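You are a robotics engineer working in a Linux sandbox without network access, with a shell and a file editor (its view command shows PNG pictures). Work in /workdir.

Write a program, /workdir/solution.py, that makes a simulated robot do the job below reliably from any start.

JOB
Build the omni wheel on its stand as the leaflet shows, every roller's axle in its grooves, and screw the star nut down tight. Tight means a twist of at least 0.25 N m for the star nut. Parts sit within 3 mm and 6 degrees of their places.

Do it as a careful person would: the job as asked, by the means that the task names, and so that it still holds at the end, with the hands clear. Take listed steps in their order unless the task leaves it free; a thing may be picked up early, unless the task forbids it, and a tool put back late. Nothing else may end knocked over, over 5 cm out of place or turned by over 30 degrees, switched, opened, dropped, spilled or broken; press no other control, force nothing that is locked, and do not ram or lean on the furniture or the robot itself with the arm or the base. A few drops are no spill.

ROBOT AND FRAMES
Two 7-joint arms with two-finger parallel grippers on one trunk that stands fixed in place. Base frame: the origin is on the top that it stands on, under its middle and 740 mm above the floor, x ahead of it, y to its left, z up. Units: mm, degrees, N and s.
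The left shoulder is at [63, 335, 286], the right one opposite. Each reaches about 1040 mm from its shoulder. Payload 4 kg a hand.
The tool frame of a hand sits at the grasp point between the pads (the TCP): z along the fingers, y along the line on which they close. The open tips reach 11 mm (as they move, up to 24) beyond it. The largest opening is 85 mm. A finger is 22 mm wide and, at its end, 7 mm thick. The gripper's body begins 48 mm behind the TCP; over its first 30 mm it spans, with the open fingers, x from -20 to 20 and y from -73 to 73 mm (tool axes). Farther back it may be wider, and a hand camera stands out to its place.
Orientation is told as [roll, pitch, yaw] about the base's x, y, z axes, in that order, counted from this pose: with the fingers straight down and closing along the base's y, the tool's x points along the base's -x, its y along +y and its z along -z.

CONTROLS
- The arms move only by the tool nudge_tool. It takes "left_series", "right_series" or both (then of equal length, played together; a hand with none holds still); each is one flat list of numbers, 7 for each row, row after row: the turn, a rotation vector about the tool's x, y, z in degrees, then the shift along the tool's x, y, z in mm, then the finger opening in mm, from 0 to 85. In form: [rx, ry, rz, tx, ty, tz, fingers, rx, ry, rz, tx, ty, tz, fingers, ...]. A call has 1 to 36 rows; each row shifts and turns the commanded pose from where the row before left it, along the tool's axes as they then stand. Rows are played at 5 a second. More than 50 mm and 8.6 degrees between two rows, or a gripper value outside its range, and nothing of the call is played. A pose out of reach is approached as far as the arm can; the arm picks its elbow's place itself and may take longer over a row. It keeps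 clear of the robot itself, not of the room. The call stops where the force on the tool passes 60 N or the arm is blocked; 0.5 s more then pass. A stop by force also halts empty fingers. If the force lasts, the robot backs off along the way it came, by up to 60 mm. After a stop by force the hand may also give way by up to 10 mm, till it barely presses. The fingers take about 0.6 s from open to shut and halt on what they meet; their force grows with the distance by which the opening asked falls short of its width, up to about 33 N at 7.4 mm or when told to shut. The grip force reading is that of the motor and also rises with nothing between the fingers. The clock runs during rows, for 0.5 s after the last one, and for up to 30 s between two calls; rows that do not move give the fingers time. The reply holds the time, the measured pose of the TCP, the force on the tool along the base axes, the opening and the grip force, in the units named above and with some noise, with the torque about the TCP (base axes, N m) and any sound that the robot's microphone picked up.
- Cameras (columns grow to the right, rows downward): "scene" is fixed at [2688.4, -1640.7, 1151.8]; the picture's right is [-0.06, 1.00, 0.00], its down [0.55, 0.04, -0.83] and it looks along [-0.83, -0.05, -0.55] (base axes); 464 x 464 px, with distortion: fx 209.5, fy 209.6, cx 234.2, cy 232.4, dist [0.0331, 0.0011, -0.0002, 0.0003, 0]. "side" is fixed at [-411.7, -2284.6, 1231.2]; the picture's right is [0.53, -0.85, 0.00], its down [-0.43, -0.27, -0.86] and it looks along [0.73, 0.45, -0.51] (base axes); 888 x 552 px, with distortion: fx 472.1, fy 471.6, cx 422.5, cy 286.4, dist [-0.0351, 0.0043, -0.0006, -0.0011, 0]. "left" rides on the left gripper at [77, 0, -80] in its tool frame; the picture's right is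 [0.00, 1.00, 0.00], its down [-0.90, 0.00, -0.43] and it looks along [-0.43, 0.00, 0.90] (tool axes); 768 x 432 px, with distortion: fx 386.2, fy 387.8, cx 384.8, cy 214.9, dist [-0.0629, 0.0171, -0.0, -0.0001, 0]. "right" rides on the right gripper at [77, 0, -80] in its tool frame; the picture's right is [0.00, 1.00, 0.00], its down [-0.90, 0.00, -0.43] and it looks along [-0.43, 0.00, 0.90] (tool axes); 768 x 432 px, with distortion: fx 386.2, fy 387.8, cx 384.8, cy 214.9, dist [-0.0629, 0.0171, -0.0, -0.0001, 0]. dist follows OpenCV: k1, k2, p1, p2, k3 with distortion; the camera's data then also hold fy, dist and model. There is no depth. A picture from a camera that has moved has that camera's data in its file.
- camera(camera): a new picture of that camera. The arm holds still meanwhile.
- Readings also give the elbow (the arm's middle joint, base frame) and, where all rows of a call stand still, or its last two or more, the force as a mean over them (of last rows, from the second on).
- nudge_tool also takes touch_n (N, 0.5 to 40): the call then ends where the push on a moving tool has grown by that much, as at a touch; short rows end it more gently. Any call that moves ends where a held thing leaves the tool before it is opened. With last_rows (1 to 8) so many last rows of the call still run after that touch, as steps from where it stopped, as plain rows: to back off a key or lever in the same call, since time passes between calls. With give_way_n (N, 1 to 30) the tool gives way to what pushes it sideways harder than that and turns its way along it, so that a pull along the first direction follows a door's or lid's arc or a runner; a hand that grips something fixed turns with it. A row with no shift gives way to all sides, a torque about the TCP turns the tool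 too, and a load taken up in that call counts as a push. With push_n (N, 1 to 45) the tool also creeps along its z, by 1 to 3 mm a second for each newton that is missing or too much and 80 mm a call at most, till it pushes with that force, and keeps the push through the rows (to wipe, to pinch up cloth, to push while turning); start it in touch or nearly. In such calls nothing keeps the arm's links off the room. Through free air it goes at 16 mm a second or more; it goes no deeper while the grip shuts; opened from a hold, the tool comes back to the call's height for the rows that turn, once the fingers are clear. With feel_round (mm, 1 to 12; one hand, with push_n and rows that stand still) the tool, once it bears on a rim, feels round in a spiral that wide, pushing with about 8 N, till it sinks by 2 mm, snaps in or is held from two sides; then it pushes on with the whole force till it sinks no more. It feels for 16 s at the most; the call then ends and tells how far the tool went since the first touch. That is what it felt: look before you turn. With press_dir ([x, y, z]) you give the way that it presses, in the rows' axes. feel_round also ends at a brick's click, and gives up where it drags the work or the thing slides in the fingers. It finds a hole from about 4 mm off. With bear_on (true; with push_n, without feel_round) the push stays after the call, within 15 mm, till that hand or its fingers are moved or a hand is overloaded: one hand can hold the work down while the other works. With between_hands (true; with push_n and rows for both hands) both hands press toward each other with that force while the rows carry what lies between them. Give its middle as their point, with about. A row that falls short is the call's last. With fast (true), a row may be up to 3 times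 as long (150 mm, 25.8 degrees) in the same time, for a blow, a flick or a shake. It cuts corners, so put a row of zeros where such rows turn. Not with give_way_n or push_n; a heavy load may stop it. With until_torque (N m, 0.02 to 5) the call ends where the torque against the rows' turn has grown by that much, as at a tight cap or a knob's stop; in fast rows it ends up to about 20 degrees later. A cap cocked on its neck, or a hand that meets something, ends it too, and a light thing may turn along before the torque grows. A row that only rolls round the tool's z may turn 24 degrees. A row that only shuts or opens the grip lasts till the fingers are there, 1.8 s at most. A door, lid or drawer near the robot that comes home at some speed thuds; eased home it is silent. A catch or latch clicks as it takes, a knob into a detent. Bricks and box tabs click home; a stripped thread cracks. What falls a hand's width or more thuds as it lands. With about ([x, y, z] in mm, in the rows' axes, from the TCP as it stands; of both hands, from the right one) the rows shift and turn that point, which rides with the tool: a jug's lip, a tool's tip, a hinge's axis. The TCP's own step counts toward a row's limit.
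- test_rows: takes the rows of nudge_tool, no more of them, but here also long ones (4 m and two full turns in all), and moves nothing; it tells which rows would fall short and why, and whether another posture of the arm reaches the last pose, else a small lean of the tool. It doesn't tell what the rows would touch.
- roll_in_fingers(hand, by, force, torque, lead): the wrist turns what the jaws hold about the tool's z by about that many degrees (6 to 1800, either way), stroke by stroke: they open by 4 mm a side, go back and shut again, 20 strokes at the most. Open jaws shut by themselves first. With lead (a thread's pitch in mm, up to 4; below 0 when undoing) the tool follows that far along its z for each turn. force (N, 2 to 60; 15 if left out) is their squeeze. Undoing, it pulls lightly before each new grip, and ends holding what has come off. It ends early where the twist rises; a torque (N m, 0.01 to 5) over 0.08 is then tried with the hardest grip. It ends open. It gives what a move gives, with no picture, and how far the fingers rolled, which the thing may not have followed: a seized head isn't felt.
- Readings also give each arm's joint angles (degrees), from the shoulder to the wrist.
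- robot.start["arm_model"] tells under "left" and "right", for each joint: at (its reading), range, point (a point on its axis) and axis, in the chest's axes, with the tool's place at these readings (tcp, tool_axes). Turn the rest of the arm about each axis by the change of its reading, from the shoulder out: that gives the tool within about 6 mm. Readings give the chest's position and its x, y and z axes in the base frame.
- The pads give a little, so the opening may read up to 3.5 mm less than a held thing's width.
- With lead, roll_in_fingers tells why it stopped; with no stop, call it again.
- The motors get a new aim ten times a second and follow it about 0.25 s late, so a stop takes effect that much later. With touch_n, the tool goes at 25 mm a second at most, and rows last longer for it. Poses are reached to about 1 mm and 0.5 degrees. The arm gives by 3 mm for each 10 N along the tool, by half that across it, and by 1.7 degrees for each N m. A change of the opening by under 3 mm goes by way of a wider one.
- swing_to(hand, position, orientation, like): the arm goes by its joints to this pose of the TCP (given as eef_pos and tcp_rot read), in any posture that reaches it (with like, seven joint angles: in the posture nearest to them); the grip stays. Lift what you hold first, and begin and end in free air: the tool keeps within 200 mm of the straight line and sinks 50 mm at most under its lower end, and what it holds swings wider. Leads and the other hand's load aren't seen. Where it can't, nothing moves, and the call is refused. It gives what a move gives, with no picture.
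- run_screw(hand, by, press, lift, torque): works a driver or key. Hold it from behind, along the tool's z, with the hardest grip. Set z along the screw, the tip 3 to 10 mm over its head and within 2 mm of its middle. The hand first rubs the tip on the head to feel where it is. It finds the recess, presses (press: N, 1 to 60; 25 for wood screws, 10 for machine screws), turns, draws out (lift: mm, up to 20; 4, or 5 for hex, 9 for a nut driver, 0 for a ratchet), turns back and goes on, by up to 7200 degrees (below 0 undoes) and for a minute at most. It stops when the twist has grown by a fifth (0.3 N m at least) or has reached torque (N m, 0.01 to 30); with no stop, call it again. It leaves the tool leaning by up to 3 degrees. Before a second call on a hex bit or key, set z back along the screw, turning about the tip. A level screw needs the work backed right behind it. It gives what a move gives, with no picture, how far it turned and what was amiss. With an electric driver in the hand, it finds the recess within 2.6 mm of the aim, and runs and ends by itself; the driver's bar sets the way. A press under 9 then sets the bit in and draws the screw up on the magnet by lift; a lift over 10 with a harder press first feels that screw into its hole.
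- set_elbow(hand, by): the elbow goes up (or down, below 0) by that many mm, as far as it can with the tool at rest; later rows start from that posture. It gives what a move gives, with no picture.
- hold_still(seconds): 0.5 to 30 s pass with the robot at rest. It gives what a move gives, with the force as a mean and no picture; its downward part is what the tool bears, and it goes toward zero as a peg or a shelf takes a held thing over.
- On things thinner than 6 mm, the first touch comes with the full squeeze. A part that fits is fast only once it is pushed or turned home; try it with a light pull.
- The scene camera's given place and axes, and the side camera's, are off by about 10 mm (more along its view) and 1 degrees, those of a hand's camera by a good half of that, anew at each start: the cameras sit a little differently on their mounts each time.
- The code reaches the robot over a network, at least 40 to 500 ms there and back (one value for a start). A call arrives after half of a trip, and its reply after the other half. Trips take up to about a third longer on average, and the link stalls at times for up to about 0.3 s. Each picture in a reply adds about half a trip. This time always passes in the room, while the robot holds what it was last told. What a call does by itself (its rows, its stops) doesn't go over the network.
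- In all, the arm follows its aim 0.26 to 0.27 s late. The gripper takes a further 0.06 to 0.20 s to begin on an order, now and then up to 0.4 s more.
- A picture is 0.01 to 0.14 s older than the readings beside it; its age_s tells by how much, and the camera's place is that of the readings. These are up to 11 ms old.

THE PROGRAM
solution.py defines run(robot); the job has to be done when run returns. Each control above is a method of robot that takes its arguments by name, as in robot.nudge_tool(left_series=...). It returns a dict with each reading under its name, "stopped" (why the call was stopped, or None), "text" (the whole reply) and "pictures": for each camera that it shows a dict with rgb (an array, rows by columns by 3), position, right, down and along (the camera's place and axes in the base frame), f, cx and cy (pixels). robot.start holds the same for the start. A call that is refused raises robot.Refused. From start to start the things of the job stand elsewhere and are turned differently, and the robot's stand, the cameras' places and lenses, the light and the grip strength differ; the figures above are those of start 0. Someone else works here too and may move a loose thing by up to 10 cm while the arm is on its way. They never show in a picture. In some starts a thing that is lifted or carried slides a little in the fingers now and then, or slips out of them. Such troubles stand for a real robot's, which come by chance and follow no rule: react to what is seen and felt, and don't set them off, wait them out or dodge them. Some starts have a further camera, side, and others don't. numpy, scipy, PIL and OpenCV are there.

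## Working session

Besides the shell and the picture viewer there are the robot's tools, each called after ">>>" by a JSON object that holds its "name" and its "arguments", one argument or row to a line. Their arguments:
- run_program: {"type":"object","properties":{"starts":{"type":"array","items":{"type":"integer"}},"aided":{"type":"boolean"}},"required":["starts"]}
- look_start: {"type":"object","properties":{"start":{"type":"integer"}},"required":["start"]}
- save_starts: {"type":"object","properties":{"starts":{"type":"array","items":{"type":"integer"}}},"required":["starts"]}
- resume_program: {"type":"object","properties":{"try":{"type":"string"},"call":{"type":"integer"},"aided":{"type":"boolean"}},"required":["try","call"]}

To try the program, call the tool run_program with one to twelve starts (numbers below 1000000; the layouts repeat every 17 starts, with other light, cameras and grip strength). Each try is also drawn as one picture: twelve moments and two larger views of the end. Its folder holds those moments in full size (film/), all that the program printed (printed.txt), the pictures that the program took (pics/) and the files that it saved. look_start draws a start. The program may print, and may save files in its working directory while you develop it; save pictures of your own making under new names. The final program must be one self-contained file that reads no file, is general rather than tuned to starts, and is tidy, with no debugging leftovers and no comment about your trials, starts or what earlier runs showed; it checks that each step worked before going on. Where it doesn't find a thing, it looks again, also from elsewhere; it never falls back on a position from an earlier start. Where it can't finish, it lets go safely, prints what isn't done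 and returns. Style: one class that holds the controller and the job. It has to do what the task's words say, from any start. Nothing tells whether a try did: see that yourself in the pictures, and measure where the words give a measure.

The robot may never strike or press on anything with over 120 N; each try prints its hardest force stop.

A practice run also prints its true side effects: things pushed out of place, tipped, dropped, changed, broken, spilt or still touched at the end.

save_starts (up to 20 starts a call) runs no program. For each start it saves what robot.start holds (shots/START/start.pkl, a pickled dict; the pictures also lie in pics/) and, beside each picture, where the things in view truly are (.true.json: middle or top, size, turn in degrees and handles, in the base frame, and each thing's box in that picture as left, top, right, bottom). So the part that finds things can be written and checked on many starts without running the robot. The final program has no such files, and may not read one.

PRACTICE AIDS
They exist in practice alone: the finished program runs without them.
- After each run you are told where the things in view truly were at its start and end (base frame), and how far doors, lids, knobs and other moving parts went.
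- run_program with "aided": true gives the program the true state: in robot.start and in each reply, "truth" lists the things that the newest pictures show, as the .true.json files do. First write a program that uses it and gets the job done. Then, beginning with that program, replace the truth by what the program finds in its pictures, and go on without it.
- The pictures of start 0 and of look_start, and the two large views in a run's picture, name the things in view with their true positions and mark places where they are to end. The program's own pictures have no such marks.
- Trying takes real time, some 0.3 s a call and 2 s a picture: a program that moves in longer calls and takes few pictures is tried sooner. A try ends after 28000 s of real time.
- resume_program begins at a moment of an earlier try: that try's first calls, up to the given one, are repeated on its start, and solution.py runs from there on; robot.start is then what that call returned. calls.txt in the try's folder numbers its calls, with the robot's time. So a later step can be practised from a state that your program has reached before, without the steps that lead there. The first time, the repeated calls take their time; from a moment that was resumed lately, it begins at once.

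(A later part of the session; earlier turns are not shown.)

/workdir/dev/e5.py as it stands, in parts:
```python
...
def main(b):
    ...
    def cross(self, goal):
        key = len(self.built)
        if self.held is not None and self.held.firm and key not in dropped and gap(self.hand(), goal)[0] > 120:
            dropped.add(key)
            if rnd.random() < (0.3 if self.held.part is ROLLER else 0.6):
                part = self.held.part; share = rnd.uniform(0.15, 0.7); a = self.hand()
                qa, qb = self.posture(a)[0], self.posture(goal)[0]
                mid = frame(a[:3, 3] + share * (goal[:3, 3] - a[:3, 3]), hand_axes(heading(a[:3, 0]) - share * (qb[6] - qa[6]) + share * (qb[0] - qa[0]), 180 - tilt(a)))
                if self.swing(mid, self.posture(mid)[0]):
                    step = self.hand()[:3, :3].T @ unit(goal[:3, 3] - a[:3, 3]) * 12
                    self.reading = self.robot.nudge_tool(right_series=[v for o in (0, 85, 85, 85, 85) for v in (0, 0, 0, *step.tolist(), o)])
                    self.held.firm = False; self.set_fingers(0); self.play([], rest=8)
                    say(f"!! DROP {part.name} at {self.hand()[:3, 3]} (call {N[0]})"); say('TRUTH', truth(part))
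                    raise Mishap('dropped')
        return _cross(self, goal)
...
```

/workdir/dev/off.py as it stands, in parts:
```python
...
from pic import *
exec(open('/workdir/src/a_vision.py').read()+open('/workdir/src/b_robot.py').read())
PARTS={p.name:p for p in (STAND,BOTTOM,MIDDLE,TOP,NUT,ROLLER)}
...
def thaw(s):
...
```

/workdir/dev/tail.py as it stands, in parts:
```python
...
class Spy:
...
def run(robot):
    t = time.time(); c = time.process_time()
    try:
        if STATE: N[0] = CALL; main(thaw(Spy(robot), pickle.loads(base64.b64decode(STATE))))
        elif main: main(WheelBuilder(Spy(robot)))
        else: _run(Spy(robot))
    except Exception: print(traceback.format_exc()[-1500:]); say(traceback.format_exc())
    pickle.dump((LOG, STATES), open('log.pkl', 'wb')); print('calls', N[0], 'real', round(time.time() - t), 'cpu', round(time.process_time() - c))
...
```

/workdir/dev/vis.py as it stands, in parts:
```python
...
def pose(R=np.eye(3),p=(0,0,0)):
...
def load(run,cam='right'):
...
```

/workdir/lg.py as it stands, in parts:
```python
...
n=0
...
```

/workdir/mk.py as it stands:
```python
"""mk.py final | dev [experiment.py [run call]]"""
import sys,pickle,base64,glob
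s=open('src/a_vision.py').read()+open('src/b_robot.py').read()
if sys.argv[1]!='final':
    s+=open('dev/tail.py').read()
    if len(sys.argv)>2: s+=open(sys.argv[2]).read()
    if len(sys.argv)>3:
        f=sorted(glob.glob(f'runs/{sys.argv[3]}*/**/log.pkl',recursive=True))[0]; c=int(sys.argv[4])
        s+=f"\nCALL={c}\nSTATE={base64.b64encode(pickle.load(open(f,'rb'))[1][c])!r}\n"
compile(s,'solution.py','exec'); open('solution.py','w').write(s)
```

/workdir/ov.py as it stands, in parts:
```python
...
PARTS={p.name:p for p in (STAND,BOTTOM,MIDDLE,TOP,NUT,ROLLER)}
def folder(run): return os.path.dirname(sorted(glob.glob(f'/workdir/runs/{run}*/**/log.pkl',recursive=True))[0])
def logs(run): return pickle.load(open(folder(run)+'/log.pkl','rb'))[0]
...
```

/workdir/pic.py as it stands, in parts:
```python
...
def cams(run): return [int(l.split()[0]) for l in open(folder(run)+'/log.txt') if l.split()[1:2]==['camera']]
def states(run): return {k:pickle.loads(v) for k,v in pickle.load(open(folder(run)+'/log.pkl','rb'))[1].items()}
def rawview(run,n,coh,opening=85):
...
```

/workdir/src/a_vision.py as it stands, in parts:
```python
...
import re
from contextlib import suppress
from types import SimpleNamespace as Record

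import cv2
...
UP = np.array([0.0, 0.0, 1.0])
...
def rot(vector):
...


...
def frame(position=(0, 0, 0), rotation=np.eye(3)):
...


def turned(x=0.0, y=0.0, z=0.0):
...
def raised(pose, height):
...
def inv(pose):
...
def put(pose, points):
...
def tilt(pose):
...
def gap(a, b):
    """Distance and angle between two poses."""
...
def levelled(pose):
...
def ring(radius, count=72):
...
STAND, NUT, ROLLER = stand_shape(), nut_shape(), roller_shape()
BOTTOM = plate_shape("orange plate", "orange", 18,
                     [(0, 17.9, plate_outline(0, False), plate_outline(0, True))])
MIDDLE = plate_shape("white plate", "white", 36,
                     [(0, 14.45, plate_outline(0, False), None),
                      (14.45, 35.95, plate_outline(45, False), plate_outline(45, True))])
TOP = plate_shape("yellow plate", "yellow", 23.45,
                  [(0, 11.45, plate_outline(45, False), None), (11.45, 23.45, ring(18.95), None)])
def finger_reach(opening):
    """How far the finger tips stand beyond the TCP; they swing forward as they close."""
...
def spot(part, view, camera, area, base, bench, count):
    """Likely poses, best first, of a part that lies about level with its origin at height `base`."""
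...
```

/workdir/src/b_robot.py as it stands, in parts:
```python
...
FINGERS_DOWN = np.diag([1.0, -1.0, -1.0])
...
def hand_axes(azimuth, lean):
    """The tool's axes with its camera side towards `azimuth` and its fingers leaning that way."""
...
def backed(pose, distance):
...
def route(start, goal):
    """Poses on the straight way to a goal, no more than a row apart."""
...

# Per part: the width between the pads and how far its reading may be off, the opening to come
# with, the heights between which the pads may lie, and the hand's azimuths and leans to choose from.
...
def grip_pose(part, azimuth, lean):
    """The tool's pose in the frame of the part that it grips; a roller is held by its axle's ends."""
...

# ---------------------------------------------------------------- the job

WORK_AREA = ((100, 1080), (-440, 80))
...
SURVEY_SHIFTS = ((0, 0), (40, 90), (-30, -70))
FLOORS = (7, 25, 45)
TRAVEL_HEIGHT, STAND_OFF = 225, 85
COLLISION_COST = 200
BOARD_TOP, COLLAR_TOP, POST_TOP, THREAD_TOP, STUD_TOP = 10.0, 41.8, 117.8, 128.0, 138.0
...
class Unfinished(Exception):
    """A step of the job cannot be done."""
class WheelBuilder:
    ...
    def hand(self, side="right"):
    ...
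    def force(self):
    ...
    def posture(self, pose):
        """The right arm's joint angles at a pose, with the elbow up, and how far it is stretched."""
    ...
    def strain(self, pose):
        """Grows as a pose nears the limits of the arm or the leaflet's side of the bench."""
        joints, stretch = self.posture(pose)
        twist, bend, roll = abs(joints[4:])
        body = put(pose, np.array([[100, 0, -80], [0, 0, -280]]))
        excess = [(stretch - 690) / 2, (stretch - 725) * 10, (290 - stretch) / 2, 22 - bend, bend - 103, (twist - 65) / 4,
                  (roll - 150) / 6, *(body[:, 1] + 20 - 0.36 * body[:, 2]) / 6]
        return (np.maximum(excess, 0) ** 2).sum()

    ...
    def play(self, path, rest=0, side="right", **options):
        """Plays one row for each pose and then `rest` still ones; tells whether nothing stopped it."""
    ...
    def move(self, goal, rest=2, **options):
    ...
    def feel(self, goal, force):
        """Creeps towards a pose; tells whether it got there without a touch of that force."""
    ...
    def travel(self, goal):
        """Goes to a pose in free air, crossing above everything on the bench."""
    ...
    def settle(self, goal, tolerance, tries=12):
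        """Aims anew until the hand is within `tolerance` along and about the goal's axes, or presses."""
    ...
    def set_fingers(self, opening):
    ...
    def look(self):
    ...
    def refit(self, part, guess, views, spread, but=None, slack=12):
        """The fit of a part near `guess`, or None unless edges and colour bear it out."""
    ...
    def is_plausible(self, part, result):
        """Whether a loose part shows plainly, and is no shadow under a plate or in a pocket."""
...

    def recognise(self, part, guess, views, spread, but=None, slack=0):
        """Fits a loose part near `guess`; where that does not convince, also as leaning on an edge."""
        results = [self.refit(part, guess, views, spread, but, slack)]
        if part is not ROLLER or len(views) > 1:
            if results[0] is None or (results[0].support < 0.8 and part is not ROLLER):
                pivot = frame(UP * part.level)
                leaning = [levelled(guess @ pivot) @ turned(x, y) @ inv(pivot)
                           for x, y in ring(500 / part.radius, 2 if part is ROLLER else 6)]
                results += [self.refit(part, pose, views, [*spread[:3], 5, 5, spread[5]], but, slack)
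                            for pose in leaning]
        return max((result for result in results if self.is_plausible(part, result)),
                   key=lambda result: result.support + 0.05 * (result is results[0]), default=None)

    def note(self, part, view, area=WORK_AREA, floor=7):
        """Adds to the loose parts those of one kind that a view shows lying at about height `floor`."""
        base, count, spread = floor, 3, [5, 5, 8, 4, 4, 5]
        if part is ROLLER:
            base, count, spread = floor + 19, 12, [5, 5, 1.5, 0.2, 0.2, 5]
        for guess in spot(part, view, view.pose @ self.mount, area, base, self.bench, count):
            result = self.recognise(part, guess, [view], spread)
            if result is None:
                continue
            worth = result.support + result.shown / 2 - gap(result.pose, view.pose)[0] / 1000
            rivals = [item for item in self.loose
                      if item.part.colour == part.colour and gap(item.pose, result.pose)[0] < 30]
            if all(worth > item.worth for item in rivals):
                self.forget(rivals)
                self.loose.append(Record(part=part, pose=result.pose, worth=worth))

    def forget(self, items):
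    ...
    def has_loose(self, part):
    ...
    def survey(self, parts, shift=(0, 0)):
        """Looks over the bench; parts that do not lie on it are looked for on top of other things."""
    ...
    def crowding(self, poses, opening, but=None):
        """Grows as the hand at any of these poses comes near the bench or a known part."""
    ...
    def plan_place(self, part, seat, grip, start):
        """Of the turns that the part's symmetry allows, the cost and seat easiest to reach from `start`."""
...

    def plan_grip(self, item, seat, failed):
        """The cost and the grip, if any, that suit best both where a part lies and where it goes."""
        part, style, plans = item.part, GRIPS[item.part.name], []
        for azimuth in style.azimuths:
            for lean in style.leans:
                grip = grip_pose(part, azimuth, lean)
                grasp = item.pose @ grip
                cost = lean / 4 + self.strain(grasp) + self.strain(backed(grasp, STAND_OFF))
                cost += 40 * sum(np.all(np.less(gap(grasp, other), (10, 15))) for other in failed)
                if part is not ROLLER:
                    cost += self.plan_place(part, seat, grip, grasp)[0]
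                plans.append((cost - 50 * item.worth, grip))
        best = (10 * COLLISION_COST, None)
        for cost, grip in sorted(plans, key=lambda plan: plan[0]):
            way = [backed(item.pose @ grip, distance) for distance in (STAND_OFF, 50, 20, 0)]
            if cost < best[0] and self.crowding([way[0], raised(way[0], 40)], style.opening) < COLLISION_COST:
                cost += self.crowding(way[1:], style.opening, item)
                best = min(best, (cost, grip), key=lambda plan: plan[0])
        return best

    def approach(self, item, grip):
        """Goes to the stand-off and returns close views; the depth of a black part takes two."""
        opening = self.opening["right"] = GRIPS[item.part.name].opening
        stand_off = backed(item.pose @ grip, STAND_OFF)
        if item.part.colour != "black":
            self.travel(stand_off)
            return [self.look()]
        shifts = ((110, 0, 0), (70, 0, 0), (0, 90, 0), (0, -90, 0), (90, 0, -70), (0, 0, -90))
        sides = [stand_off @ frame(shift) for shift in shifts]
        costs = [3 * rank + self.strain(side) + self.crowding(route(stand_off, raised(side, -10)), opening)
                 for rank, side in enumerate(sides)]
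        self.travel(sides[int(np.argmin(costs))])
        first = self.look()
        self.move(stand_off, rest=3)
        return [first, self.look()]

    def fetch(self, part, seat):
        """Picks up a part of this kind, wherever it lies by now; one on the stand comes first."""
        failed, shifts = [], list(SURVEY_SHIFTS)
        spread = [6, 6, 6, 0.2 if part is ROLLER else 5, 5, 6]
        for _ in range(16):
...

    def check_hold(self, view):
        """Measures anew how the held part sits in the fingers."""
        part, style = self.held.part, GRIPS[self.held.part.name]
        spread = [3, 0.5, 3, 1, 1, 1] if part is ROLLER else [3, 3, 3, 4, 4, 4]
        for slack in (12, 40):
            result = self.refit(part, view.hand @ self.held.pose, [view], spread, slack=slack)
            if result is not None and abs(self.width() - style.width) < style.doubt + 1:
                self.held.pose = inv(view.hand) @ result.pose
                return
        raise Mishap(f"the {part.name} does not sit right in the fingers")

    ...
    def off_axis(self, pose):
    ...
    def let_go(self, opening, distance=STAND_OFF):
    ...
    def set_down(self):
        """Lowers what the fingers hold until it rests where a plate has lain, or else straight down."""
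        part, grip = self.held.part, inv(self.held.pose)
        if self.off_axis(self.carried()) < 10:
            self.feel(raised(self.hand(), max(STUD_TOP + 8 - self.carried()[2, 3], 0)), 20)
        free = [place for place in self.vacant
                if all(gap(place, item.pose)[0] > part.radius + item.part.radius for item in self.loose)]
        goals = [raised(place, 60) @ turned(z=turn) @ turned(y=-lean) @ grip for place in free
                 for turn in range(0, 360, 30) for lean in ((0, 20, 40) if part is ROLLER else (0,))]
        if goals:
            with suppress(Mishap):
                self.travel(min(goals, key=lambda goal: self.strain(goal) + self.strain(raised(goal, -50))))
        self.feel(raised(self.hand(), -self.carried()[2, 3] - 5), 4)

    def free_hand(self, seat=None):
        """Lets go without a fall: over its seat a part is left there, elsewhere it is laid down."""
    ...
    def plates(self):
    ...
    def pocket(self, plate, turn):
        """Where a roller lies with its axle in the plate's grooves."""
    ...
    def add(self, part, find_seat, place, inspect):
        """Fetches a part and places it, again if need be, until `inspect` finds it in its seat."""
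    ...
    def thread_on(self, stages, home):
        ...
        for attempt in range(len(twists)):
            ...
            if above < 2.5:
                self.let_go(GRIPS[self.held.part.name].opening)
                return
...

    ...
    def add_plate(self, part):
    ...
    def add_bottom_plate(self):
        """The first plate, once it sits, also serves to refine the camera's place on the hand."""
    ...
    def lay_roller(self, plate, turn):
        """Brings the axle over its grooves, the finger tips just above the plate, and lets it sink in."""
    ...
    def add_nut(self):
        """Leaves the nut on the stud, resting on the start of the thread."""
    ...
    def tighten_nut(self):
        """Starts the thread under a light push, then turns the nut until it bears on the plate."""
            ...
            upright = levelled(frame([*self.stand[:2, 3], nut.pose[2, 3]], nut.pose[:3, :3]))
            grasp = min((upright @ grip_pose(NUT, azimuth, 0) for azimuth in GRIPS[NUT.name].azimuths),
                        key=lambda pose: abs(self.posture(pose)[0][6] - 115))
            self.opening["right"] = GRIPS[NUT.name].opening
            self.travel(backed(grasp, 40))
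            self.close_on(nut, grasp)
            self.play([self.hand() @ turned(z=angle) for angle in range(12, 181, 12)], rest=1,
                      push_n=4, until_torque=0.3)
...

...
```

View /workdir/view/a.png

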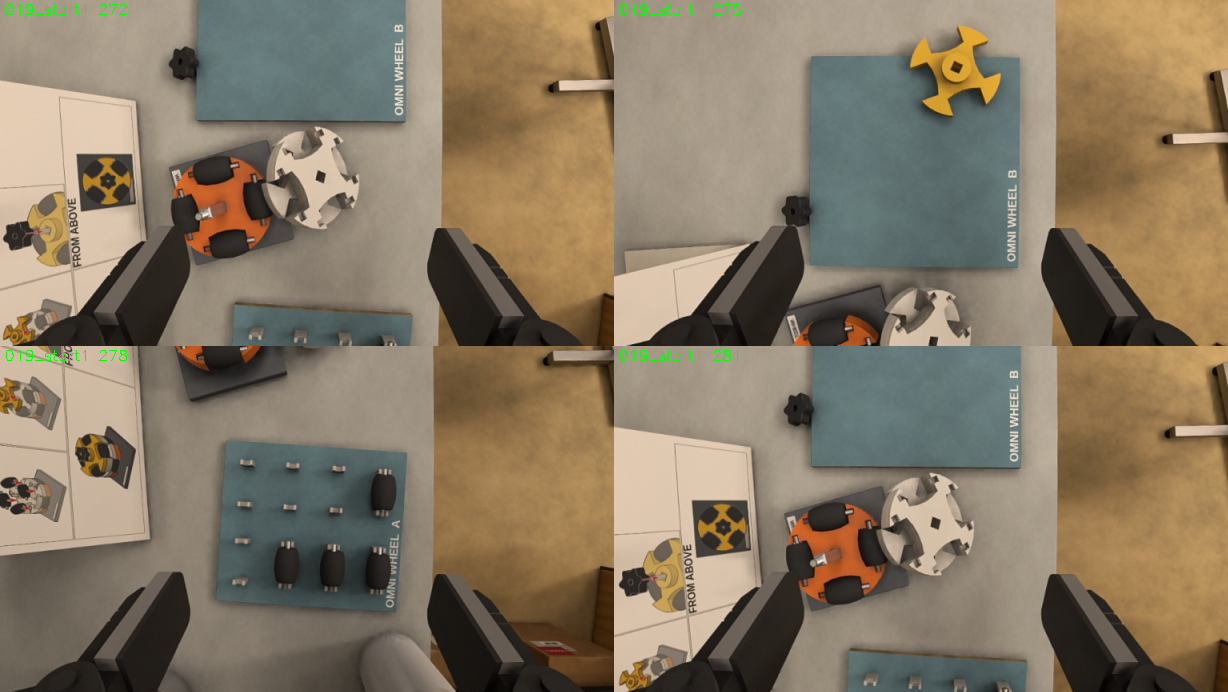

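```bash
cd /workdir && python3 - <<'E'
p='src/b_robot.py'; s=open(p).read()
old=s[s.index("    def recognise("):s.index("    def note(")]
new='''    def recognise(self, part, guess, views, spread, but=None, slack=0):
        """Fits a loose part near `guess`; where that does not convince, also as leaning on an edge."""
        best, pivot = None, frame(UP * part.level)
        for lean, sides in LEANS[part.colour == "black"] if part is not ROLLER else ((0, 1), (16, 2))[:len(views)]:
            for x, y in ring(lean, sides):
                start = levelled(guess @ pivot) @ turned(x, y) @ inv(pivot) if lean else guess
                result = self.refit(part, start, views, [*spread[:3], 5, 5, spread[5]] if lean else spread, but, slack)
                if self.is_plausible(part, result) and (best is None or result.support > best.support + 0.02):
                    best = result
            if best is not None and (best.support > 0.8 or part is ROLLER):
                break
        return best

'''
open('dev/rec_new.py','w').write('class X(WheelBuilder):\n'+new)
E
cat > dev/o10.py <<'E'
from off import *
exec(open('/workdir/dev/rec_new.py').read())
LEANS={False:((0,1),(8,6),(20,8),(35,10)),True:((0,1),(22,6))}
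run='019_start1'; S=states(run); c=cams(run); b=thaw(S[281]); b.__class__=X
for n in (272,281,284,293,302):
    v=rawview(run,n,b.camera_on_hand)
    for floor in (7,25,45):
        t=time.time(); b.loose=[i for i in b.loose if i.part is not MIDDLE]
        g=spot(MIDDLE,v,v.pose@b.mount,WORK_AREA,floor,b.bench,3)
        b.note(MIDDLE,v,floor=floor)
        print(n,floor,[x[:2,3] for x in g],[(put(i.pose,UP*18),round(tilt(i.pose)),round(i.worth,2)) for i in b.loose if i.part is MIDDLE],round(time.time()-t,1))
E
cd dev && python3 o10.py
```

```text
272 7 [array([ 550., -208.])] [(array([ 547.9, -203.4,   47.6]), 34, np.float64(0.9))] 5.3
272 25 [array([ 550., -218.])] [] 8.9
272 45 [array([ 552., -218.])] [] 7.2
281 7 [array([ 550., -208.])] [] 7.8
281 25 [array([ 550., -218.])] [(array([ 548.3, -203.6,   48.2]), 35, np.float64(0.85))] 9.4
281 45 [array([ 552., -218.])] [] 10.4
284 7 [] [] 0.6
284 25 [] [] 0.6
284 45 [] [] 0.6
293 7 [] [] 0.8
293 25 [] [] 0.9
293 45 [] [] 0.7
302 7 [array([ 550., -206.])] [] 9.9
302 25 [array([ 554., -210.])] [(array([ 547.5, -203.4,   48. ]), 35, np.float64(0.69))] 9.5
302 45 [array([ 560., -214.])] [(array([ 547.4, -204.1,   49.9]), 34, np.float64(0.51))] 9.4
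```

```bash
cd /workdir && python3 - <<'E'
p='src/b_robot.py'; s=open(p).read()
def rep(a,b,n=1):
    global s
    assert s.count(a)==n,(a,s.count(a)); s=s.replace(a,b)
def block(start,end,new):
    global s
    i=s.index(start); j=s.index(end,i); s=s[:i]+new+s[j:]
block("# Per part: the width","# ---------------------------------------------------------------- the job",'''def grips(width, doubt, opening, azimuths, leans, band=None, makeshift=False):
    """Ways to hold a part, each with the tool's pose in the part's frame.

    `width` lies between the pads, give or take `doubt`, and the hand comes with `opening`. The pads
    keep within the heights of `band`, or else take the part's origin. A makeshift grip serves only
    to lay the part down somewhere better.
    """
    ways = []
    for azimuth, lean in product(azimuths, leans):
        axes, slope = hand_axes(azimuth, lean), np.radians(lean)
        tips = 7.5 * axes[:, 2]
        if band is not None:
            low, high = band
            tips = rot(UP * azimuth) @ [(high - low) * np.tan(slope) / 2, 0, low + 11 * np.sin(slope)]
        ways.append(Record(pose=frame(tips - finger_reach(width) * axes[:, 2], axes), lean=lean,
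                           width=width, doubt=doubt, opening=opening, makeshift=makeshift))
    return ways


FAR_LEANS = (0, 15, 25, *range(35, 71, 5))
GRIPS = {
    BOTTOM.name: grips(58, 4, 74, range(0, 360, 90), (30, 35, 40), band=(3, 18)),
    MIDDLE.name: grips(58, 4, 74, range(45, 360, 90), range(0, 41, 10), band=(19, 36)),
    TOP.name: grips(38, 4, 56, range(0, 360, 30), FAR_LEANS, band=(13.5, 23.5)),
    NUT.name: grips(39.6, 3, 58, range(0, 360, 60), FAR_LEANS, band=(5, 19)),
    ROLLER.name: grips(62, 1.3, 76, (0, 180), (0, 10, 20, 30, 40, 45, 50))
    + grips(32, 3, 48, (90, 270), (0, 15, 30, 45), makeshift=True),
}


''')
rep('''        body = put(pose, np.array([[100, 0, -80], [0, 0, -280]]))
        excess = [(stretch - 690) / 2, (stretch - 725) * 10, (290 - stretch) / 2, 22 - bend, bend - 103, (twist - 65) / 4,
                  (roll - 150) / 6, *(body[:, 1] + 20 - 0.36 * body[:, 2]) / 6]
''','''        x, y, z = put(pose, np.array([[100, 0, -80], [0, 73, -48], [0, -73, -48], [0, 0, -280]])).T
        excess = [(stretch - 690) / 2, (stretch - 725) * 10, (290 - stretch) / 2, 22 - bend, bend - 103,
                  (twist - 65) / 4, (roll - 150) / 6, *(y + 20 - 0.36 * z)[x < 790] / 6]
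''')
block("    def recognise(","    def note(",'''    def recognise(self, part, guess, views, spread, but=None, slack=0, steep=False):
        """Fits a loose part near `guess`; where that does not convince, also as leaning on an edge."""
        results = [self.refit(part, guess, views, spread, but, slack)]
        leans = ring(500 / part.radius, 6)
        if part is ROLLER:
            leans = leans[::3] if len(views) > 1 and results[0] is None else []
        elif results[0] is not None and results[0].support > 0.8:
            leans = []
        elif steep:
            leans = [*leans, *ring(20, 8), *ring(35, 10)]
        pivot = frame(UP * part.level)
        results += [self.refit(part, levelled(guess @ pivot) @ turned(x, y) @ inv(pivot), views,
                               [*spread[:3], 5, 5, spread[5]], but, slack) for x, y in leans]
        return max((result for result in results if self.is_plausible(part, result)),
                   key=lambda result: result.support + 0.05 * (result is results[0]), default=None)

''')
rep("area=WORK_AREA, floor=7)","area=WORK_AREA, floor=FLOORS[0])")
rep("result = self.recognise(part, guess, [view], spread)","result = self.recognise(part, guess, [view], spread, steep=floor > FLOORS[0] and part is not NUT)")
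block("    def plan_grip(","    def check_hold(",'''    def plan_grip(self, item, seat, failed):
        """The cost and the grip, if any, that suit best both where a part lies and where it goes."""
        plans = []
        for grip in GRIPS[item.part.name]:
            grasp = item.pose @ grip.pose
            cost = grip.lean / 4 + 80 * grip.makeshift - 50 * item.worth
            cost += self.strain(grasp) + self.strain(backed(grasp, STAND_OFF))
            cost += sum(20 * (abs(grasp[:3, 1] @ other[:3, 1]) > 0.9) + 30 * (gap(grasp, other)[1] < 15)
                        for other in failed if gap(grasp, other)[0] < 30)
            if item.part is not ROLLER:
                cost += self.plan_place(item.part, seat, grip.pose, grasp)[0]
            plans.append((cost, grip))
        best = (10 * COLLISION_COST, None)
        for cost, grip in sorted(plans, key=lambda plan: plan[0]):
            stand_off, *way = [backed(item.pose @ grip.pose, distance) for distance in (STAND_OFF, 50, 20, 0)]
            if cost < best[0] and self.crowding([stand_off, raised(stand_off, 40)], grip.opening) < COLLISION_COST:
                best = min(best, (cost + self.crowding(way, grip.opening, item), grip), key=lambda plan: plan[0])
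        return best

    def approach(self, item, grip):
        """Goes to the stand-off and returns close views; the depth of a black part takes two."""
        self.opening["right"] = grip.opening
        stand_off = backed(item.pose @ grip.pose, STAND_OFF)
        if item.part.colour != "black":
            self.travel(stand_off)
            return [self.look()]
        shifts = ((110, 0, 0), (70, 0, 0), (0, 90, 0), (0, -90, 0), (90, 0, -70), (0, 0, -90))
        sides = [stand_off @ frame(shift) for shift in shifts]
        costs = [3 * rank + self.strain(side) + self.crowding(route(stand_off, raised(side, -10)), grip.opening)
                 for rank, side in enumerate(sides)]
        self.travel(sides[int(np.argmin(costs))])
        first = self.look()
        self.move(stand_off, rest=3)
        return [first, self.look()]

    def fetch(self, part, seat):
        """Picks up a part of this kind, wherever it lies by now; one on the stand comes first."""
        failed, shifts = [], list(SURVEY_SHIFTS)
        spread = [6, 6, 6, 0.2 if part is ROLLER else 5, 5, 6]
        for _ in range(16):
            while not self.has_loose(part):
                if not shifts:
                    raise Unfinished(f"no {part.name} was found within reach")
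                self.survey([part], shifts.pop(0))
            items = [item for item in self.loose if item.part is part]
            items = [item for item in items if self.off_axis(item.pose) < 70] or items
            _, grip, item = min(((*self.plan_grip(item, seat, failed), item) for item in items),
                                key=lambda plan: plan[0])
            if grip is None:
                self.forget(items)
                continue
            try:
                views = self.approach(item, grip)
            except Mishap:
                failed.append(item.pose @ grip.pose)
                continue
            result = self.recognise(part, item.pose, views, spread, item, 20)
            if result is None:
                self.forget([item])
                self.note(part, views[-1])
                continue
            moved, item.pose = gap(result.pose, item.pose), result.pose
            if not np.all(np.less(moved, (14, 10))):
                continue
            if not self.grasp(item, grip):
                failed.append(item.pose @ grip.pose)
            elif grip.makeshift:
                self.free_hand()
                self.survey([part])
            else:
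                return
        raise Unfinished(f"the {part.name} could not be picked up")

    def close_on(self, grasp, grip):
        """Comes down round a part and shuts the fingers; tells whether they hold it as they should."""
        if not self.feel(backed(grasp, 2), 6):
            return False
        self.settle(grasp, [1.0, 1.5, 0.8, 1.5, 1.5, 1.5], tries=5)
        self.set_fingers(0)
        return abs(self.width() - grip.width) < grip.doubt

    def grasp(self, item, grip):
        """Takes hold of a part from the stand-off and lifts it; tells whether it is in the hand."""
        part, grasp, on_post = item.part, item.pose @ grip.pose, self.off_axis(item.pose) < 10
        holds = self.close_on(grasp, grip)
        in_hand, start = inv(self.hand()) @ item.pose, self.hand()
        if holds:
            self.feel(raised(start, STUD_TOP + 8 - item.pose[2, 3] if on_post else 10), 15)
            self.play([], rest=3)
            if part is ROLLER and self.force()[2] < -1.8:  # too heavy: its cradle has come along
                holds = False
                self.feel(start, 5)
        if not holds or self.width() < 3:
            self.set_fingers(grip.opening)
            self.move(backed(grasp, STAND_OFF))
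            return False
        if part is ROLLER and not grip.makeshift:
            in_hand = frame(in_hand[:3, 3] * [1, 0, 1], FINGERS_DOWN)
        if part.colour != "black" and tilt(item.pose) < 3 and self.off_axis(item.pose) > 150:
            self.vacant.append(levelled(item.pose))
        self.held = Record(part=part, grip=grip, pose=in_hand, width=self.width(), firm=True)
        self.forget([other for other in self.loose if other is item or other.part is part is not ROLLER])
        lifted = raised(self.hand(), 14)
        self.play([lifted, *route(lifted, backed(lifted, 40 if on_post else STAND_OFF))], rest=2)
        if not grip.makeshift:
            self.check_hold(self.look())
        return True

''')
rep("part, style = self.held.part, GRIPS[self.held.part.name]","part, grip = self.held.part, self.held.grip")
rep("abs(self.width() - style.width) < style.doubt + 1","abs(self.width() - grip.width) < grip.doubt + 1")
rep('''        goals = [raised(place, 60) @ turned(z=turn) @ turned(y=-lean) @ grip for place in free
                 for turn in range(0, 360, 30) for lean in ((0, 20, 40) if part is ROLLER else (0,))]
''','''        leans = (0, 20, 40) if part is ROLLER and not self.held.grip.makeshift else (0,)
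        goals = [raised(place, 60) @ turned(z=turn) @ turned(y=-lean) @ inv(self.held.pose)
                 for place, turn, lean in product(free, range(0, 360, 30), leans)]
''')
rep("        part, grip = self.held.part, inv(self.held.pose)\n","        part = self.held.part\n")
rep("self.let_go(GRIPS[self.held.part.name].opening)","self.let_go(self.held.grip.opening)")
rep('''            grasp = min((upright @ grip_pose(NUT, azimuth, 0) for azimuth in GRIPS[NUT.name].azimuths),
                        key=lambda pose: abs(self.posture(pose)[0][6] - 115))
            self.opening["right"] = GRIPS[NUT.name].opening
            self.travel(backed(grasp, 40))
            self.close_on(nut, grasp)
''','''            grip = min((grip for grip in GRIPS[NUT.name] if grip.lean == 0),
                       key=lambda grip: abs(self.posture(upright @ grip.pose)[0][6] - 115))
            self.opening["right"] = grip.opening
            self.travel(backed(upright @ grip.pose, 40))
            self.close_on(upright @ grip.pose, grip)
''')
open(p,'w').write(s)
p='src/a_vision.py'; s=open(p).read()
rep("from contextlib import suppress\n","from contextlib import suppress\nfrom itertools import product\n")
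open(p,'w').write(s)
E
grep -n "style\|grip_pose" src/b_robot.py; python3 mk.py dev && python3 -c "import solution"; rm -f log.txt; grep -n "^fetch\|^grasp \[" runs/019_start11/log.txt | sed -n '24,28p'; grep "^fetch" runs/019_start6/log.txt | tail -3; grep "^fetch\|^search" runs/019_start1/log.txt | tail -3
```

```text
625:grasp ['roller', ''] at call 388
652:fetch ['roller', ''] at call 407
660:grasp ['roller', ''] at call 413
672:grasp ['roller', ''] at call 422
684:grasp ['roller', ''] at call 431
fetch ['roller', ''] at call 336
fetch ['roller', ''] at call 366
fetch ['roller', ''] at call 403
fetch ['white plate', ''] at call 241
search ['white plate'] at call 268
fetch ['white plate', ''] at call 281
```

```bash
cd /workdir && cat > mk.py <<'E'
"""mk.py final | dev [experiment.py [run call]...]"""
import sys,pickle,base64,glob,re
s=open('src/a_vision.py').read()+open('src/b_robot.py').read()
if sys.argv[1]!='final':
    s+=open('dev/tail.py').read()
    if len(sys.argv)>2: s+=open(sys.argv[2]).read()
    saved={}
    for run,c in zip(sys.argv[3::2],sys.argv[4::2]):
        f=sorted(glob.glob(f'runs/{run}*/**/log.pkl',recursive=True))[0]; c=int(c)
        t=[float(l.split()[1]) for l in open(f.replace('log.pkl','calls.txt')) if l.split()[0]==str(c)][0]
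        saved[t]=(c,base64.b64encode(pickle.load(open(f,'rb'))[1][c]))
    if saved: s+=f"\nSTATE={saved!r}\n"
compile(s,'solution.py','exec'); open('solution.py','w').write(s)
E
python3 - <<'E'
p='dev/tail.py'; s=open(p).read()
s=s.replace("if STATE: N[0] = CALL; main(thaw(Spy(robot), pickle.loads(base64.b64decode(STATE))))","if STATE:\n            N[0], state = STATE[min(STATE, key=lambda t: abs(t - robot.start['t']))]; main(thaw(Spy(robot), pickle.loads(base64.b64decode(state))))")
open(p,'w').write(s)
E
cat > dev/e6.py <<'E'
# carry on with the next COUNT parts
def main(b):
    for _ in range(COUNT):
        n = len(b.built)
        if n == 0: b.add_bottom_plate()
        elif n == 5: b.add_plate(MIDDLE)
        elif n == 10: b.add_plate(TOP)
        elif n == 11: b.add_nut()
        elif n == 12: b.tighten_nut(); break
        else:
            plate = b.plates()[-1]; turn = (n - 1) * 90 if n < 5 else (n - 6) * 90 + 45
            b.add(ROLLER, lambda: b.pocket(plate, turn), lambda _: b.lay_roller(plate, turn), b.touch_roller)
    b.free_hand()
COUNT = 1
E
python3 mk.py dev dev/e6.py 019_start11 512 019_start6 403 019_start1 268 && tail -c 300 solution.py | head -c 50; grep -o "^STATE={[0-9.]*: ([0-9]*\|, [0-9.]*: ([0-9]*" solution.py
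```

```text
AAAAAAAAAAAAAAAAAPA/UfBhtwXf4L8AAAAAAAAAAAAAAAAAAASTATE={1122.1: (512
, 935.3: (403
, 581.0: (268
```

>>> {"name": "resume_program", "arguments": {
  "try": "019_start11",
  "call": 512,
  "aided": true
}}

```text
start 11: the program ran to its end; ended at 1217 s after 41 calls; force stops 0; side effects: none; picture: runs/020_start11/film.png
truly, at the start (base frame, mm): wheel stand middle [502.0, -115.0, 69.0], turned 138.0 degrees; rubber roller middle [215.0, -125.0, 29.0], turned -9.0 degrees; rubber roller middle [205.0, -184.0, 29.0], turned -9.0 degrees; rubber roller middle [196.0, -244.0, 29.0], turned -9.0 degrees; rubber roller middle [186.0, -303.0, 29.0], turned -9.0 degrees; rubber roller middle [316.0, -141.0, 29.0], turned -9.0 degrees; rubber roller middle [306.0, -201.0, 29.0], turned -9.0 degrees; rubber roller middle [297.0, -260.0, 29.0], turned -9.0 degrees; rubber roller middle [287.0, -319.0, 29.0], turned -9.0 degrees; wheel plate middle [737.0, -296.0, 19.0], turned -112.0 degrees; wheel plate middle [704.0, -94.0, 28.0], turned -4.0 degrees; wheel plate middle [873.0, -43.0, 22.0], turned 132.0 degrees; star nut middle [576.0, -257.0, 10.0], turned -69.0 degrees; omni wheel leaflet middle [474.0, 140.0, 133.0], turned -10.0 degrees; omni wheel parts board middle [782.0, -166.0, 5.0], turned 2.0 degrees; omni wheel parts board middle [251.0, -221.0, 16.0], turned -9.0 degrees
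truly, at the end (base frame, mm): wheel stand middle [525.0, -166.0, 69.0], turned 137.0 degrees; rubber roller middle [494.0, -199.0, 56.0], turned -44.0 degrees; rubber roller middle [524.0, -120.0, 92.0], turned -178.0 degrees; rubber roller middle [479.0, -167.0, 92.0], turned -89.0 degrees; rubber roller middle [525.0, -212.0, 92.0], turned 2.0 degrees; rubber roller middle [571.0, -165.0, 92.0], turned -89.0 degrees; rubber roller middle [558.0, -133.0, 56.0], turned 137.0 degrees; rubber roller middle [492.0, -134.0, 56.0], turned -133.0 degrees; rubber roller middle [559.0, -199.0, 56.0], turned 46.0 degrees; wheel plate middle [526.0, -166.0, 51.0], turned -133.0 degrees; wheel plate middle [525.0, -167.0, 78.0], turned -44.0 degrees; wheel plate middle [873.0, -43.0, 22.0], turned 132.0 degrees; star nut middle [554.0, -290.0, 10.0], turned -42.0 degrees; omni wheel parts board middle [782.0, -166.0, 5.0], turned 2.0 degrees; omni wheel leaflet middle [474.0, 140.0, 133.0], turned -10.0 degrees; omni wheel parts board middle [251.0, -221.0, 16.0], turned -9.0 degrees
truly, parts that move: brown mailer left lid wing turns from 90 (shut) to 0 (open) degrees: 0 at the start, 0 to 0 on the way, 0 at the end
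calls 553 real 118 cpu 19
```

>>> {"name": "resume_program", "arguments": {
  "try": "019_start6",
  "call": 403,
  "aided": true
}}

```text
start 6: the program ran to its end; ended at 1068 s after 66 calls; force stops 1, the hardest at 60 N; side effects: none; picture: runs/021_start6/film.png
truly, at the start (base frame, mm): wheel stand middle [498.0, -121.0, 69.0], turned 164.0 degrees; rubber roller middle [185.0, -101.0, 29.0], turned 7.0 degrees; rubber roller middle [192.0, -161.0, 29.0], turned 7.0 degrees; rubber roller middle [199.0, -220.0, 29.0], turned 7.0 degrees; rubber roller middle [206.0, -280.0, 29.0], turned 7.0 degrees; rubber roller middle [286.0, -89.0, 29.0], turned 7.0 degrees; rubber roller middle [293.0, -149.0, 29.0], turned 7.0 degrees; rubber roller middle [300.0, -208.0, 29.0], turned 7.0 degrees; rubber roller middle [307.0, -268.0, 29.0], turned 7.0 degrees; wheel plate middle [749.0, -325.0, 19.0], turned -114.0 degrees; wheel plate middle [719.0, -117.0, 28.0], turned -10.0 degrees; wheel plate middle [882.0, -62.0, 22.0], turned 78.0 degrees; star nut middle [539.0, -251.0, 10.0], turned 176.0 degrees; omni wheel leaflet middle [530.0, 153.0, 133.0], turned 18.0 degrees; omni wheel parts board middle [246.0, -184.0, 16.0], turned 7.0 degrees
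truly, at the end (base frame, mm): wheel stand middle [499.0, -121.0, 69.0], turned 164.0 degrees; rubber roller middle [539.0, -99.0, 92.0], turned -60.0 degrees; rubber roller middle [543.0, -133.0, 56.0], turned 75.0 degrees; rubber roller middle [476.0, -81.0, 92.0], turned -151.0 degrees; rubber roller middle [460.0, -144.0, 92.0], turned -60.0 degrees; rubber roller middle [486.0, -165.0, 56.0], turned 164.0 degrees; rubber roller middle [454.0, -108.0, 56.0], turned -105.0 degrees; rubber roller middle [511.0, -77.0, 56.0], turned 164.0 degrees; rubber roller middle [381.0, -203.0, 17.0], turned 31.0 degrees; wheel plate middle [498.0, -121.0, 51.0], turned -106.0 degrees; wheel plate middle [499.0, -121.0, 78.0], turned -15.0 degrees; wheel plate middle [882.0, -62.0, 22.0], turned 78.0 degrees; star nut middle [539.0, -251.0, 10.0], turned 176.0 degrees; omni wheel leaflet middle [530.0, 153.0, 133.0], turned 18.0 degrees; omni wheel parts board middle [789.0, -197.0, 5.0], turned -4.0 degrees; omni wheel parts board middle [242.0, -185.0, 16.0], turned 6.0 degrees
truly, parts that move: brown mailer left inner wall turns from 90 (shut) to 0 (open) degrees: 0 at the start, 0 to 0 on the way, 0 at the end
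calls 469 real 274 cpu 20
```

>>> {"name": "resume_program", "arguments": {
  "try": "019_start1",
  "call": 268,
  "aided": true
}}

```text
start 1: the program ran to its end; ended at 965 s after 117 calls; force stops 0; side effects: none; picture: runs/022_start1/film.png
truly, at the start (base frame, mm): wheel stand middle [513.0, -94.0, 69.0], turned -164.0 degrees; rubber roller middle [210.0, -123.0, 29.0], turned -4.0 degrees; rubber roller middle [206.0, -183.0, 29.0], turned -4.0 degrees; rubber roller middle [202.0, -243.0, 29.0], turned -4.0 degrees; rubber roller middle [199.0, -303.0, 29.0], turned -4.0 degrees; rubber roller middle [312.0, -129.0, 29.0], turned -4.0 degrees; rubber roller middle [308.0, -189.0, 29.0], turned -4.0 degrees; rubber roller middle [304.0, -249.0, 29.0], turned -4.0 degrees; rubber roller middle [301.0, -309.0, 29.0], turned -4.0 degrees; wheel plate middle [492.0, -312.0, 9.0], turned 25.0 degrees; wheel plate middle [679.0, -307.0, 28.0], turned -39.0 degrees; wheel plate middle [891.0, -242.0, 22.0], turned -115.0 degrees; star nut middle [702.0, -29.0, 14.0], turned -91.0 degrees; omni wheel leaflet middle [436.0, 124.0, 133.0], turned 5.0 degrees; omni wheel parts board middle [770.0, -188.0, 5.0], turned 0.0 degrees
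truly, at the end (base frame, mm): wheel stand middle [513.0, -94.0, 69.0], turned -164.0 degrees; rubber roller middle [526.0, -135.0, 31.0], turned 17.0 degrees; rubber roller middle [205.0, -183.0, 29.0], turned -3.0 degrees; rubber roller middle [202.0, -243.0, 29.0], turned -3.0 degrees; rubber roller middle [198.0, -303.0, 29.0], turned -3.0 degrees; rubber roller middle [469.0, -108.0, 31.0], turned -74.0 degrees; rubber roller middle [558.0, -81.0, 31.0], turned 106.0 degrees; rubber roller middle [501.0, -51.0, 31.0], turned -164.0 degrees; rubber roller middle [300.0, -309.0, 29.0], turned -3.0 degrees; wheel plate middle [506.0, -239.0, 9.0], turned 46.0 degrees; wheel plate middle [491.0, -317.0, 32.0], turned 72.0 degrees; wheel plate middle [891.0, -242.0, 22.0], turned -115.0 degrees; star nut middle [702.0, -29.0, 14.0], turned -91.0 degrees; omni wheel parts board middle [255.0, -215.0, 16.0], turned -3.0 degrees; omni wheel leaflet middle [436.0, 124.0, 133.0], turned 5.0 degrees; omni wheel parts board middle [770.0, -188.0, 5.0], turned 0.0 degrees
truly, parts that move: brown mailer left inner wall turns from 90 (shut) to 0 (open) degrees: 0 at the start, 0 to 0 on the way, 0 at the end
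Traceback (most recent call last):
  File "solution.py", line 1320, in run
    N[0], state = STATE[min(STATE, key=lambda t: abs(t - robot.start['t']))]; main(thaw(Spy(robot), pickle.loads(base64.b64decode(state))))
                                                                              ~~~~^^^^^^^^^^^^^^^^^^^^^^^^^^^^^^^^^^^^^^^^^^^^^^^^^^^^^^^^^
  File "solution.py", line 1331, in main
    elif n == 5: b.add_plate(MIDDLE)
                 ~~~~~~~~~~~^^^^^^^^
  File "solution.py", line 1305, in g
    try: r = f(self, *a, **k)
             ~^^^^^^^^^^^^^^^
  File "solution.py", line 1126, in add_plate
    self.add(part, self.next_seat, place,
    ~~~~~~~~^^^^^^^^^^^^^^^^^^^^^^^^^^^^^
  File "solution.py", line 1063, in add
    self.fetch(part, find_seat())
    ~~~~~~~~~~^^^^^^^^^^^^^^^^^^^
  File "solution.py", line 1305, in g
    try: r = f(self, *a, **k)
             ~^^^^^^^^^^^^^^^
  File "solution.py", line 931, in fetch
    raise Unfinished(f"no {part.name} was found within reach")
<run_path>.Unfinished: no white plate was found within reach

calls 385 real 653 cpu 205
```

```bash
cd /workdir && python3 sm.py 020_ 021_ 022_ | cut -c1-170; python3 lg.py 020_ | grep -E "at call|fit|->" | cut -c1-120 | head -24; python3 lg.py 021_ | grep -E "at call|fit|->" | cut -c1-120 | head -30;  S=0.7 python3 pic.py 022_start1 272 281
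```

```text
== 020_start11 press 

== 021_start6 press 

== 022_start1 press 
!! Mishap the white plate does not sit right in the fingers (call 315)
!! see_on_stand -> None (call 330)
!! Unfinished no white plate was found within reach (call 385)
raise Unfinished(f"no {part.name} was found within reach")
<run_path>.Unfinished: no white plate was found within reach
fetch [roller ] at call 512
 fit roller [353.2 -179.6 2.9] h161.3 t0.1 d[-3.6 3.7 -22.7][0.1 0. 3. ] s0.19
 fit roller [355.2 -175.4 1.5] h161.2 t21.0 d[-3.9 -7.4 -23.1][5.3 0. 3.1] s0.21
 fit roller [346.5 -175. 23.6] h157.7 t12.0 d[4.3 2.4 -1.5][3.6 0. -0.6] s0.26
survey [ ] at call 518
 fit roller [385.8 -270.8 22.2] h32.7 t0.1 d[-1.4 -0.1 -3.8][0.1 0. 2.7] s0.94
 fit roller [520.8 -101.8 26.1] h88.1 t0.0 d[-0.8 0.2 0.1][-0. 0. -1.9] s1.00
 fit roller [460.9 -165.2 26. ] h8.3 t0.0 d[0.9 -0.3 -0. ][-0. -0. 2.3] s1.00
 fit roller [515.5 -217.5 26. ] h90.0 t0.0 d[0.5 -1.5 -0. ][-0. 0. -0.] s1.00
 fit roller [547.8 45.8 26.6] h85.6 t0.0 d[1.8 -0.8 0.6][0. -0. -4.4] s0.61
 fit roller [537.8 -213.4 26. ] h114.1 t0.0 d[0.6 -0.1 0. ][0. -0. 0.1] s1.00
 fit roller [501.6 -104.9 26.1] h110.4 t0.0 d[-0.9 -4.6 0.1][0. 0. -3.6] s0.96
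 fit roller [557.7 -285.6 25.8] h74.3 t0.0 d[0.7 3.5 -0.2][-0. -0. -3.7] s0.55
 fit roller [549.9 -111.1 26. ] h52.5 t0.0 d[-2.3 -0.6 -0. ][0. 0. 4.5] s0.57
 fit roller [601.1 -173.4 26.8] h141.5 t0.0 d[1.1 0. 0.8][0. 0. -2.5] s0.59
 fit roller [540.6 -233.8 25.9] h141.0 t0.0 d[1. -3.5 -0.1][0. -0. 3.] s0.60
 fit roller [570.1 -125. 26.4] h45.3 t0.0 d[-1.3 -0.1 0.4][-0. -0. 3.3] s0.62
 fit roller [381.4 -270.7 20.6] h31.1 t0.0 d[1. 1. -5.4][-0. -0. 1.1] s0.89
 fit roller [437.4 -160.1 26.3] h152.1 t0.0 d[1.3 0.8 0.3][0. -0. 2.1] s0.59
 fit roller [489.5 -167.7 26.3] h4.8 t0.0 d[1.5 0.1 0.3][-0. 0. -1.2] s0.97
 fit roller [483.6 -123.6 26. ] h108.9 t0.0 d[-1.6 -2.2 0. ][0. 0. -5.1] s0.58
 fit roller [452. -202.5 25.8] h34.4 t0.0 d[-1.5 1.4 -0.2][0. -0. 4.4] s0.58
 fit roller [486. -209.3 26.1] h65.6 t0.0 d[0.9 -2.8 0.1][0. 0. -0.4] s0.62
 fit roller [490.7 -101.3 26. ] h133.0 t0.0 d[-1.4 0.5 -0. ][-0. 0. -5.] s0.65
fetch [roller ] at call 403
 fit roller [416.6 -52.1 12.4] h24.4 t0.0 d[11.8 13.2 -8.8][-0. -0. 1.4] s0.31
 fit roller [409.5 -65.9 39.8] h24.1 t5.9 d[-0.1 8.1 17.1][-9.7 0. 1. ] s0.06
 fit roller [418.1 -55.3 12.5] h23.4 t13.0 d[11.9 11.6 -5.7][2.6 0. 0.4] s0.24
 fit roller [420.8 -51.2 16.8] h27.3 t0.1 d[1.2 0.3 -9.2][0.1 -0. -2.7] s0.92
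 fit roller [496.2 -69.1 26.1] h126.8 t0.0 d[-1. 0.5 0.1][-0. -0. 0.8] s1.00
 fit roller [420.8 -50.9 15.8] h27.1 t0.1 d[0.1 0.3 -1. ][-0. 0. -0.3] s0.92
grasp [roller ] at call 415
grasp -> True
free_hand at call 422
set_down at call 422
let_go [47.7 40] at call 426
survey [] at call 429
 fit roller [747.3 -325. 24.5] h64.3 t0.0 d[-0.1 5.1 -1.5][0. 0. -1.7] s0.92
 fit roller [382.9 -203.7 22.1] h118.7 t0.0 d[0.7 -1.5 -3.9][0. -0. -1.3] s0.83
 fit roller [747.1 -324. 26.9] h65.7 t0.0 d[0.5 1.3 0.9][0. 0. -0.3] s0.90
 fit roller [551.2 -244.9 25.9] h2.7 t0.0 d[-2.3 2.6 -0.1][-0. -0. -9.3] s0.59
 fit roller [549.7 -182.9 25.9] h165.8 t0.0 d[2.7 -1.6 -0.1][-0. -0. -2.2] s0.55
 fit roller [540.4 -132.3 26.1] h175.8 t0.0 d[0.3 1.4 0.1][0. 0. 7.8] s0.64
 fit roller [544.9 -210.3 26.1] h7.8 t0.0 d[-2.2 -1. 0.1][-0. -0. 1.8] s0.57
 fit roller [379.2 -204. 21.1] h122.3 t0.0 d[-0.4 1.2 -4.9][0. -0. 2.3] s0.90
 fit roller [465.6 -138.8 26.3] h26.4 t0.0 d[1. 0.9 0.3][-0. -0. 2.4] s0.91
 fit roller [476.5 -164.9 25.9] h66.1 t0.0 d[-0.1 0.5 -0.1][0. 0. 0.1] s0.78
 fit roller [472.1 76.7 24.5] h136.8 t0.0 d[0.9 -2.7 -1.5][0. 0. -1.2] s0.68
 fit roller [350.4 18. 25.5] h1.3 t0.0 d[0.4 -1. -0.5][0. -0. 1.3] s0.59
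 fit roller [747.5 -324.3 25.4] h64.9 t0.2 d[-0.1 -0.5 -1.5][0.1 -0. -0.8] s0.92
grasp [roller ] at call 443
 fit roller [742.9 -337.6 131.5] h64.9 t9.8 d[0.6 -0. 0.4][1.1 -0. 0. ] s0.89
grasp -> True
lay_roller [white plate 315] at call 454
```

View /workdir/view/a.png

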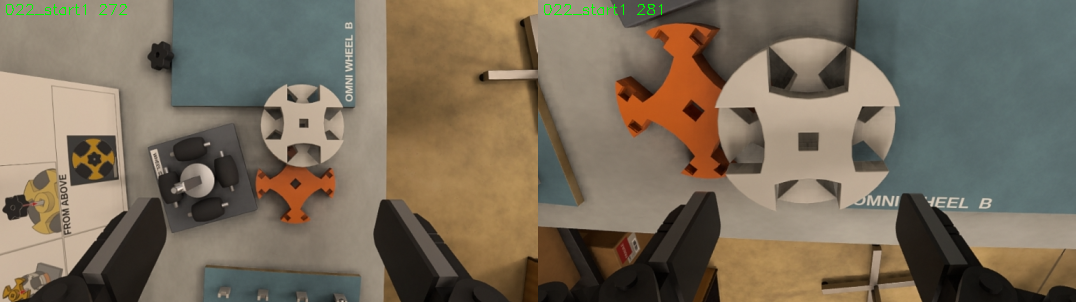

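```bash
cd /workdir && python3 mk.py dev
```

```text
(no output)
```

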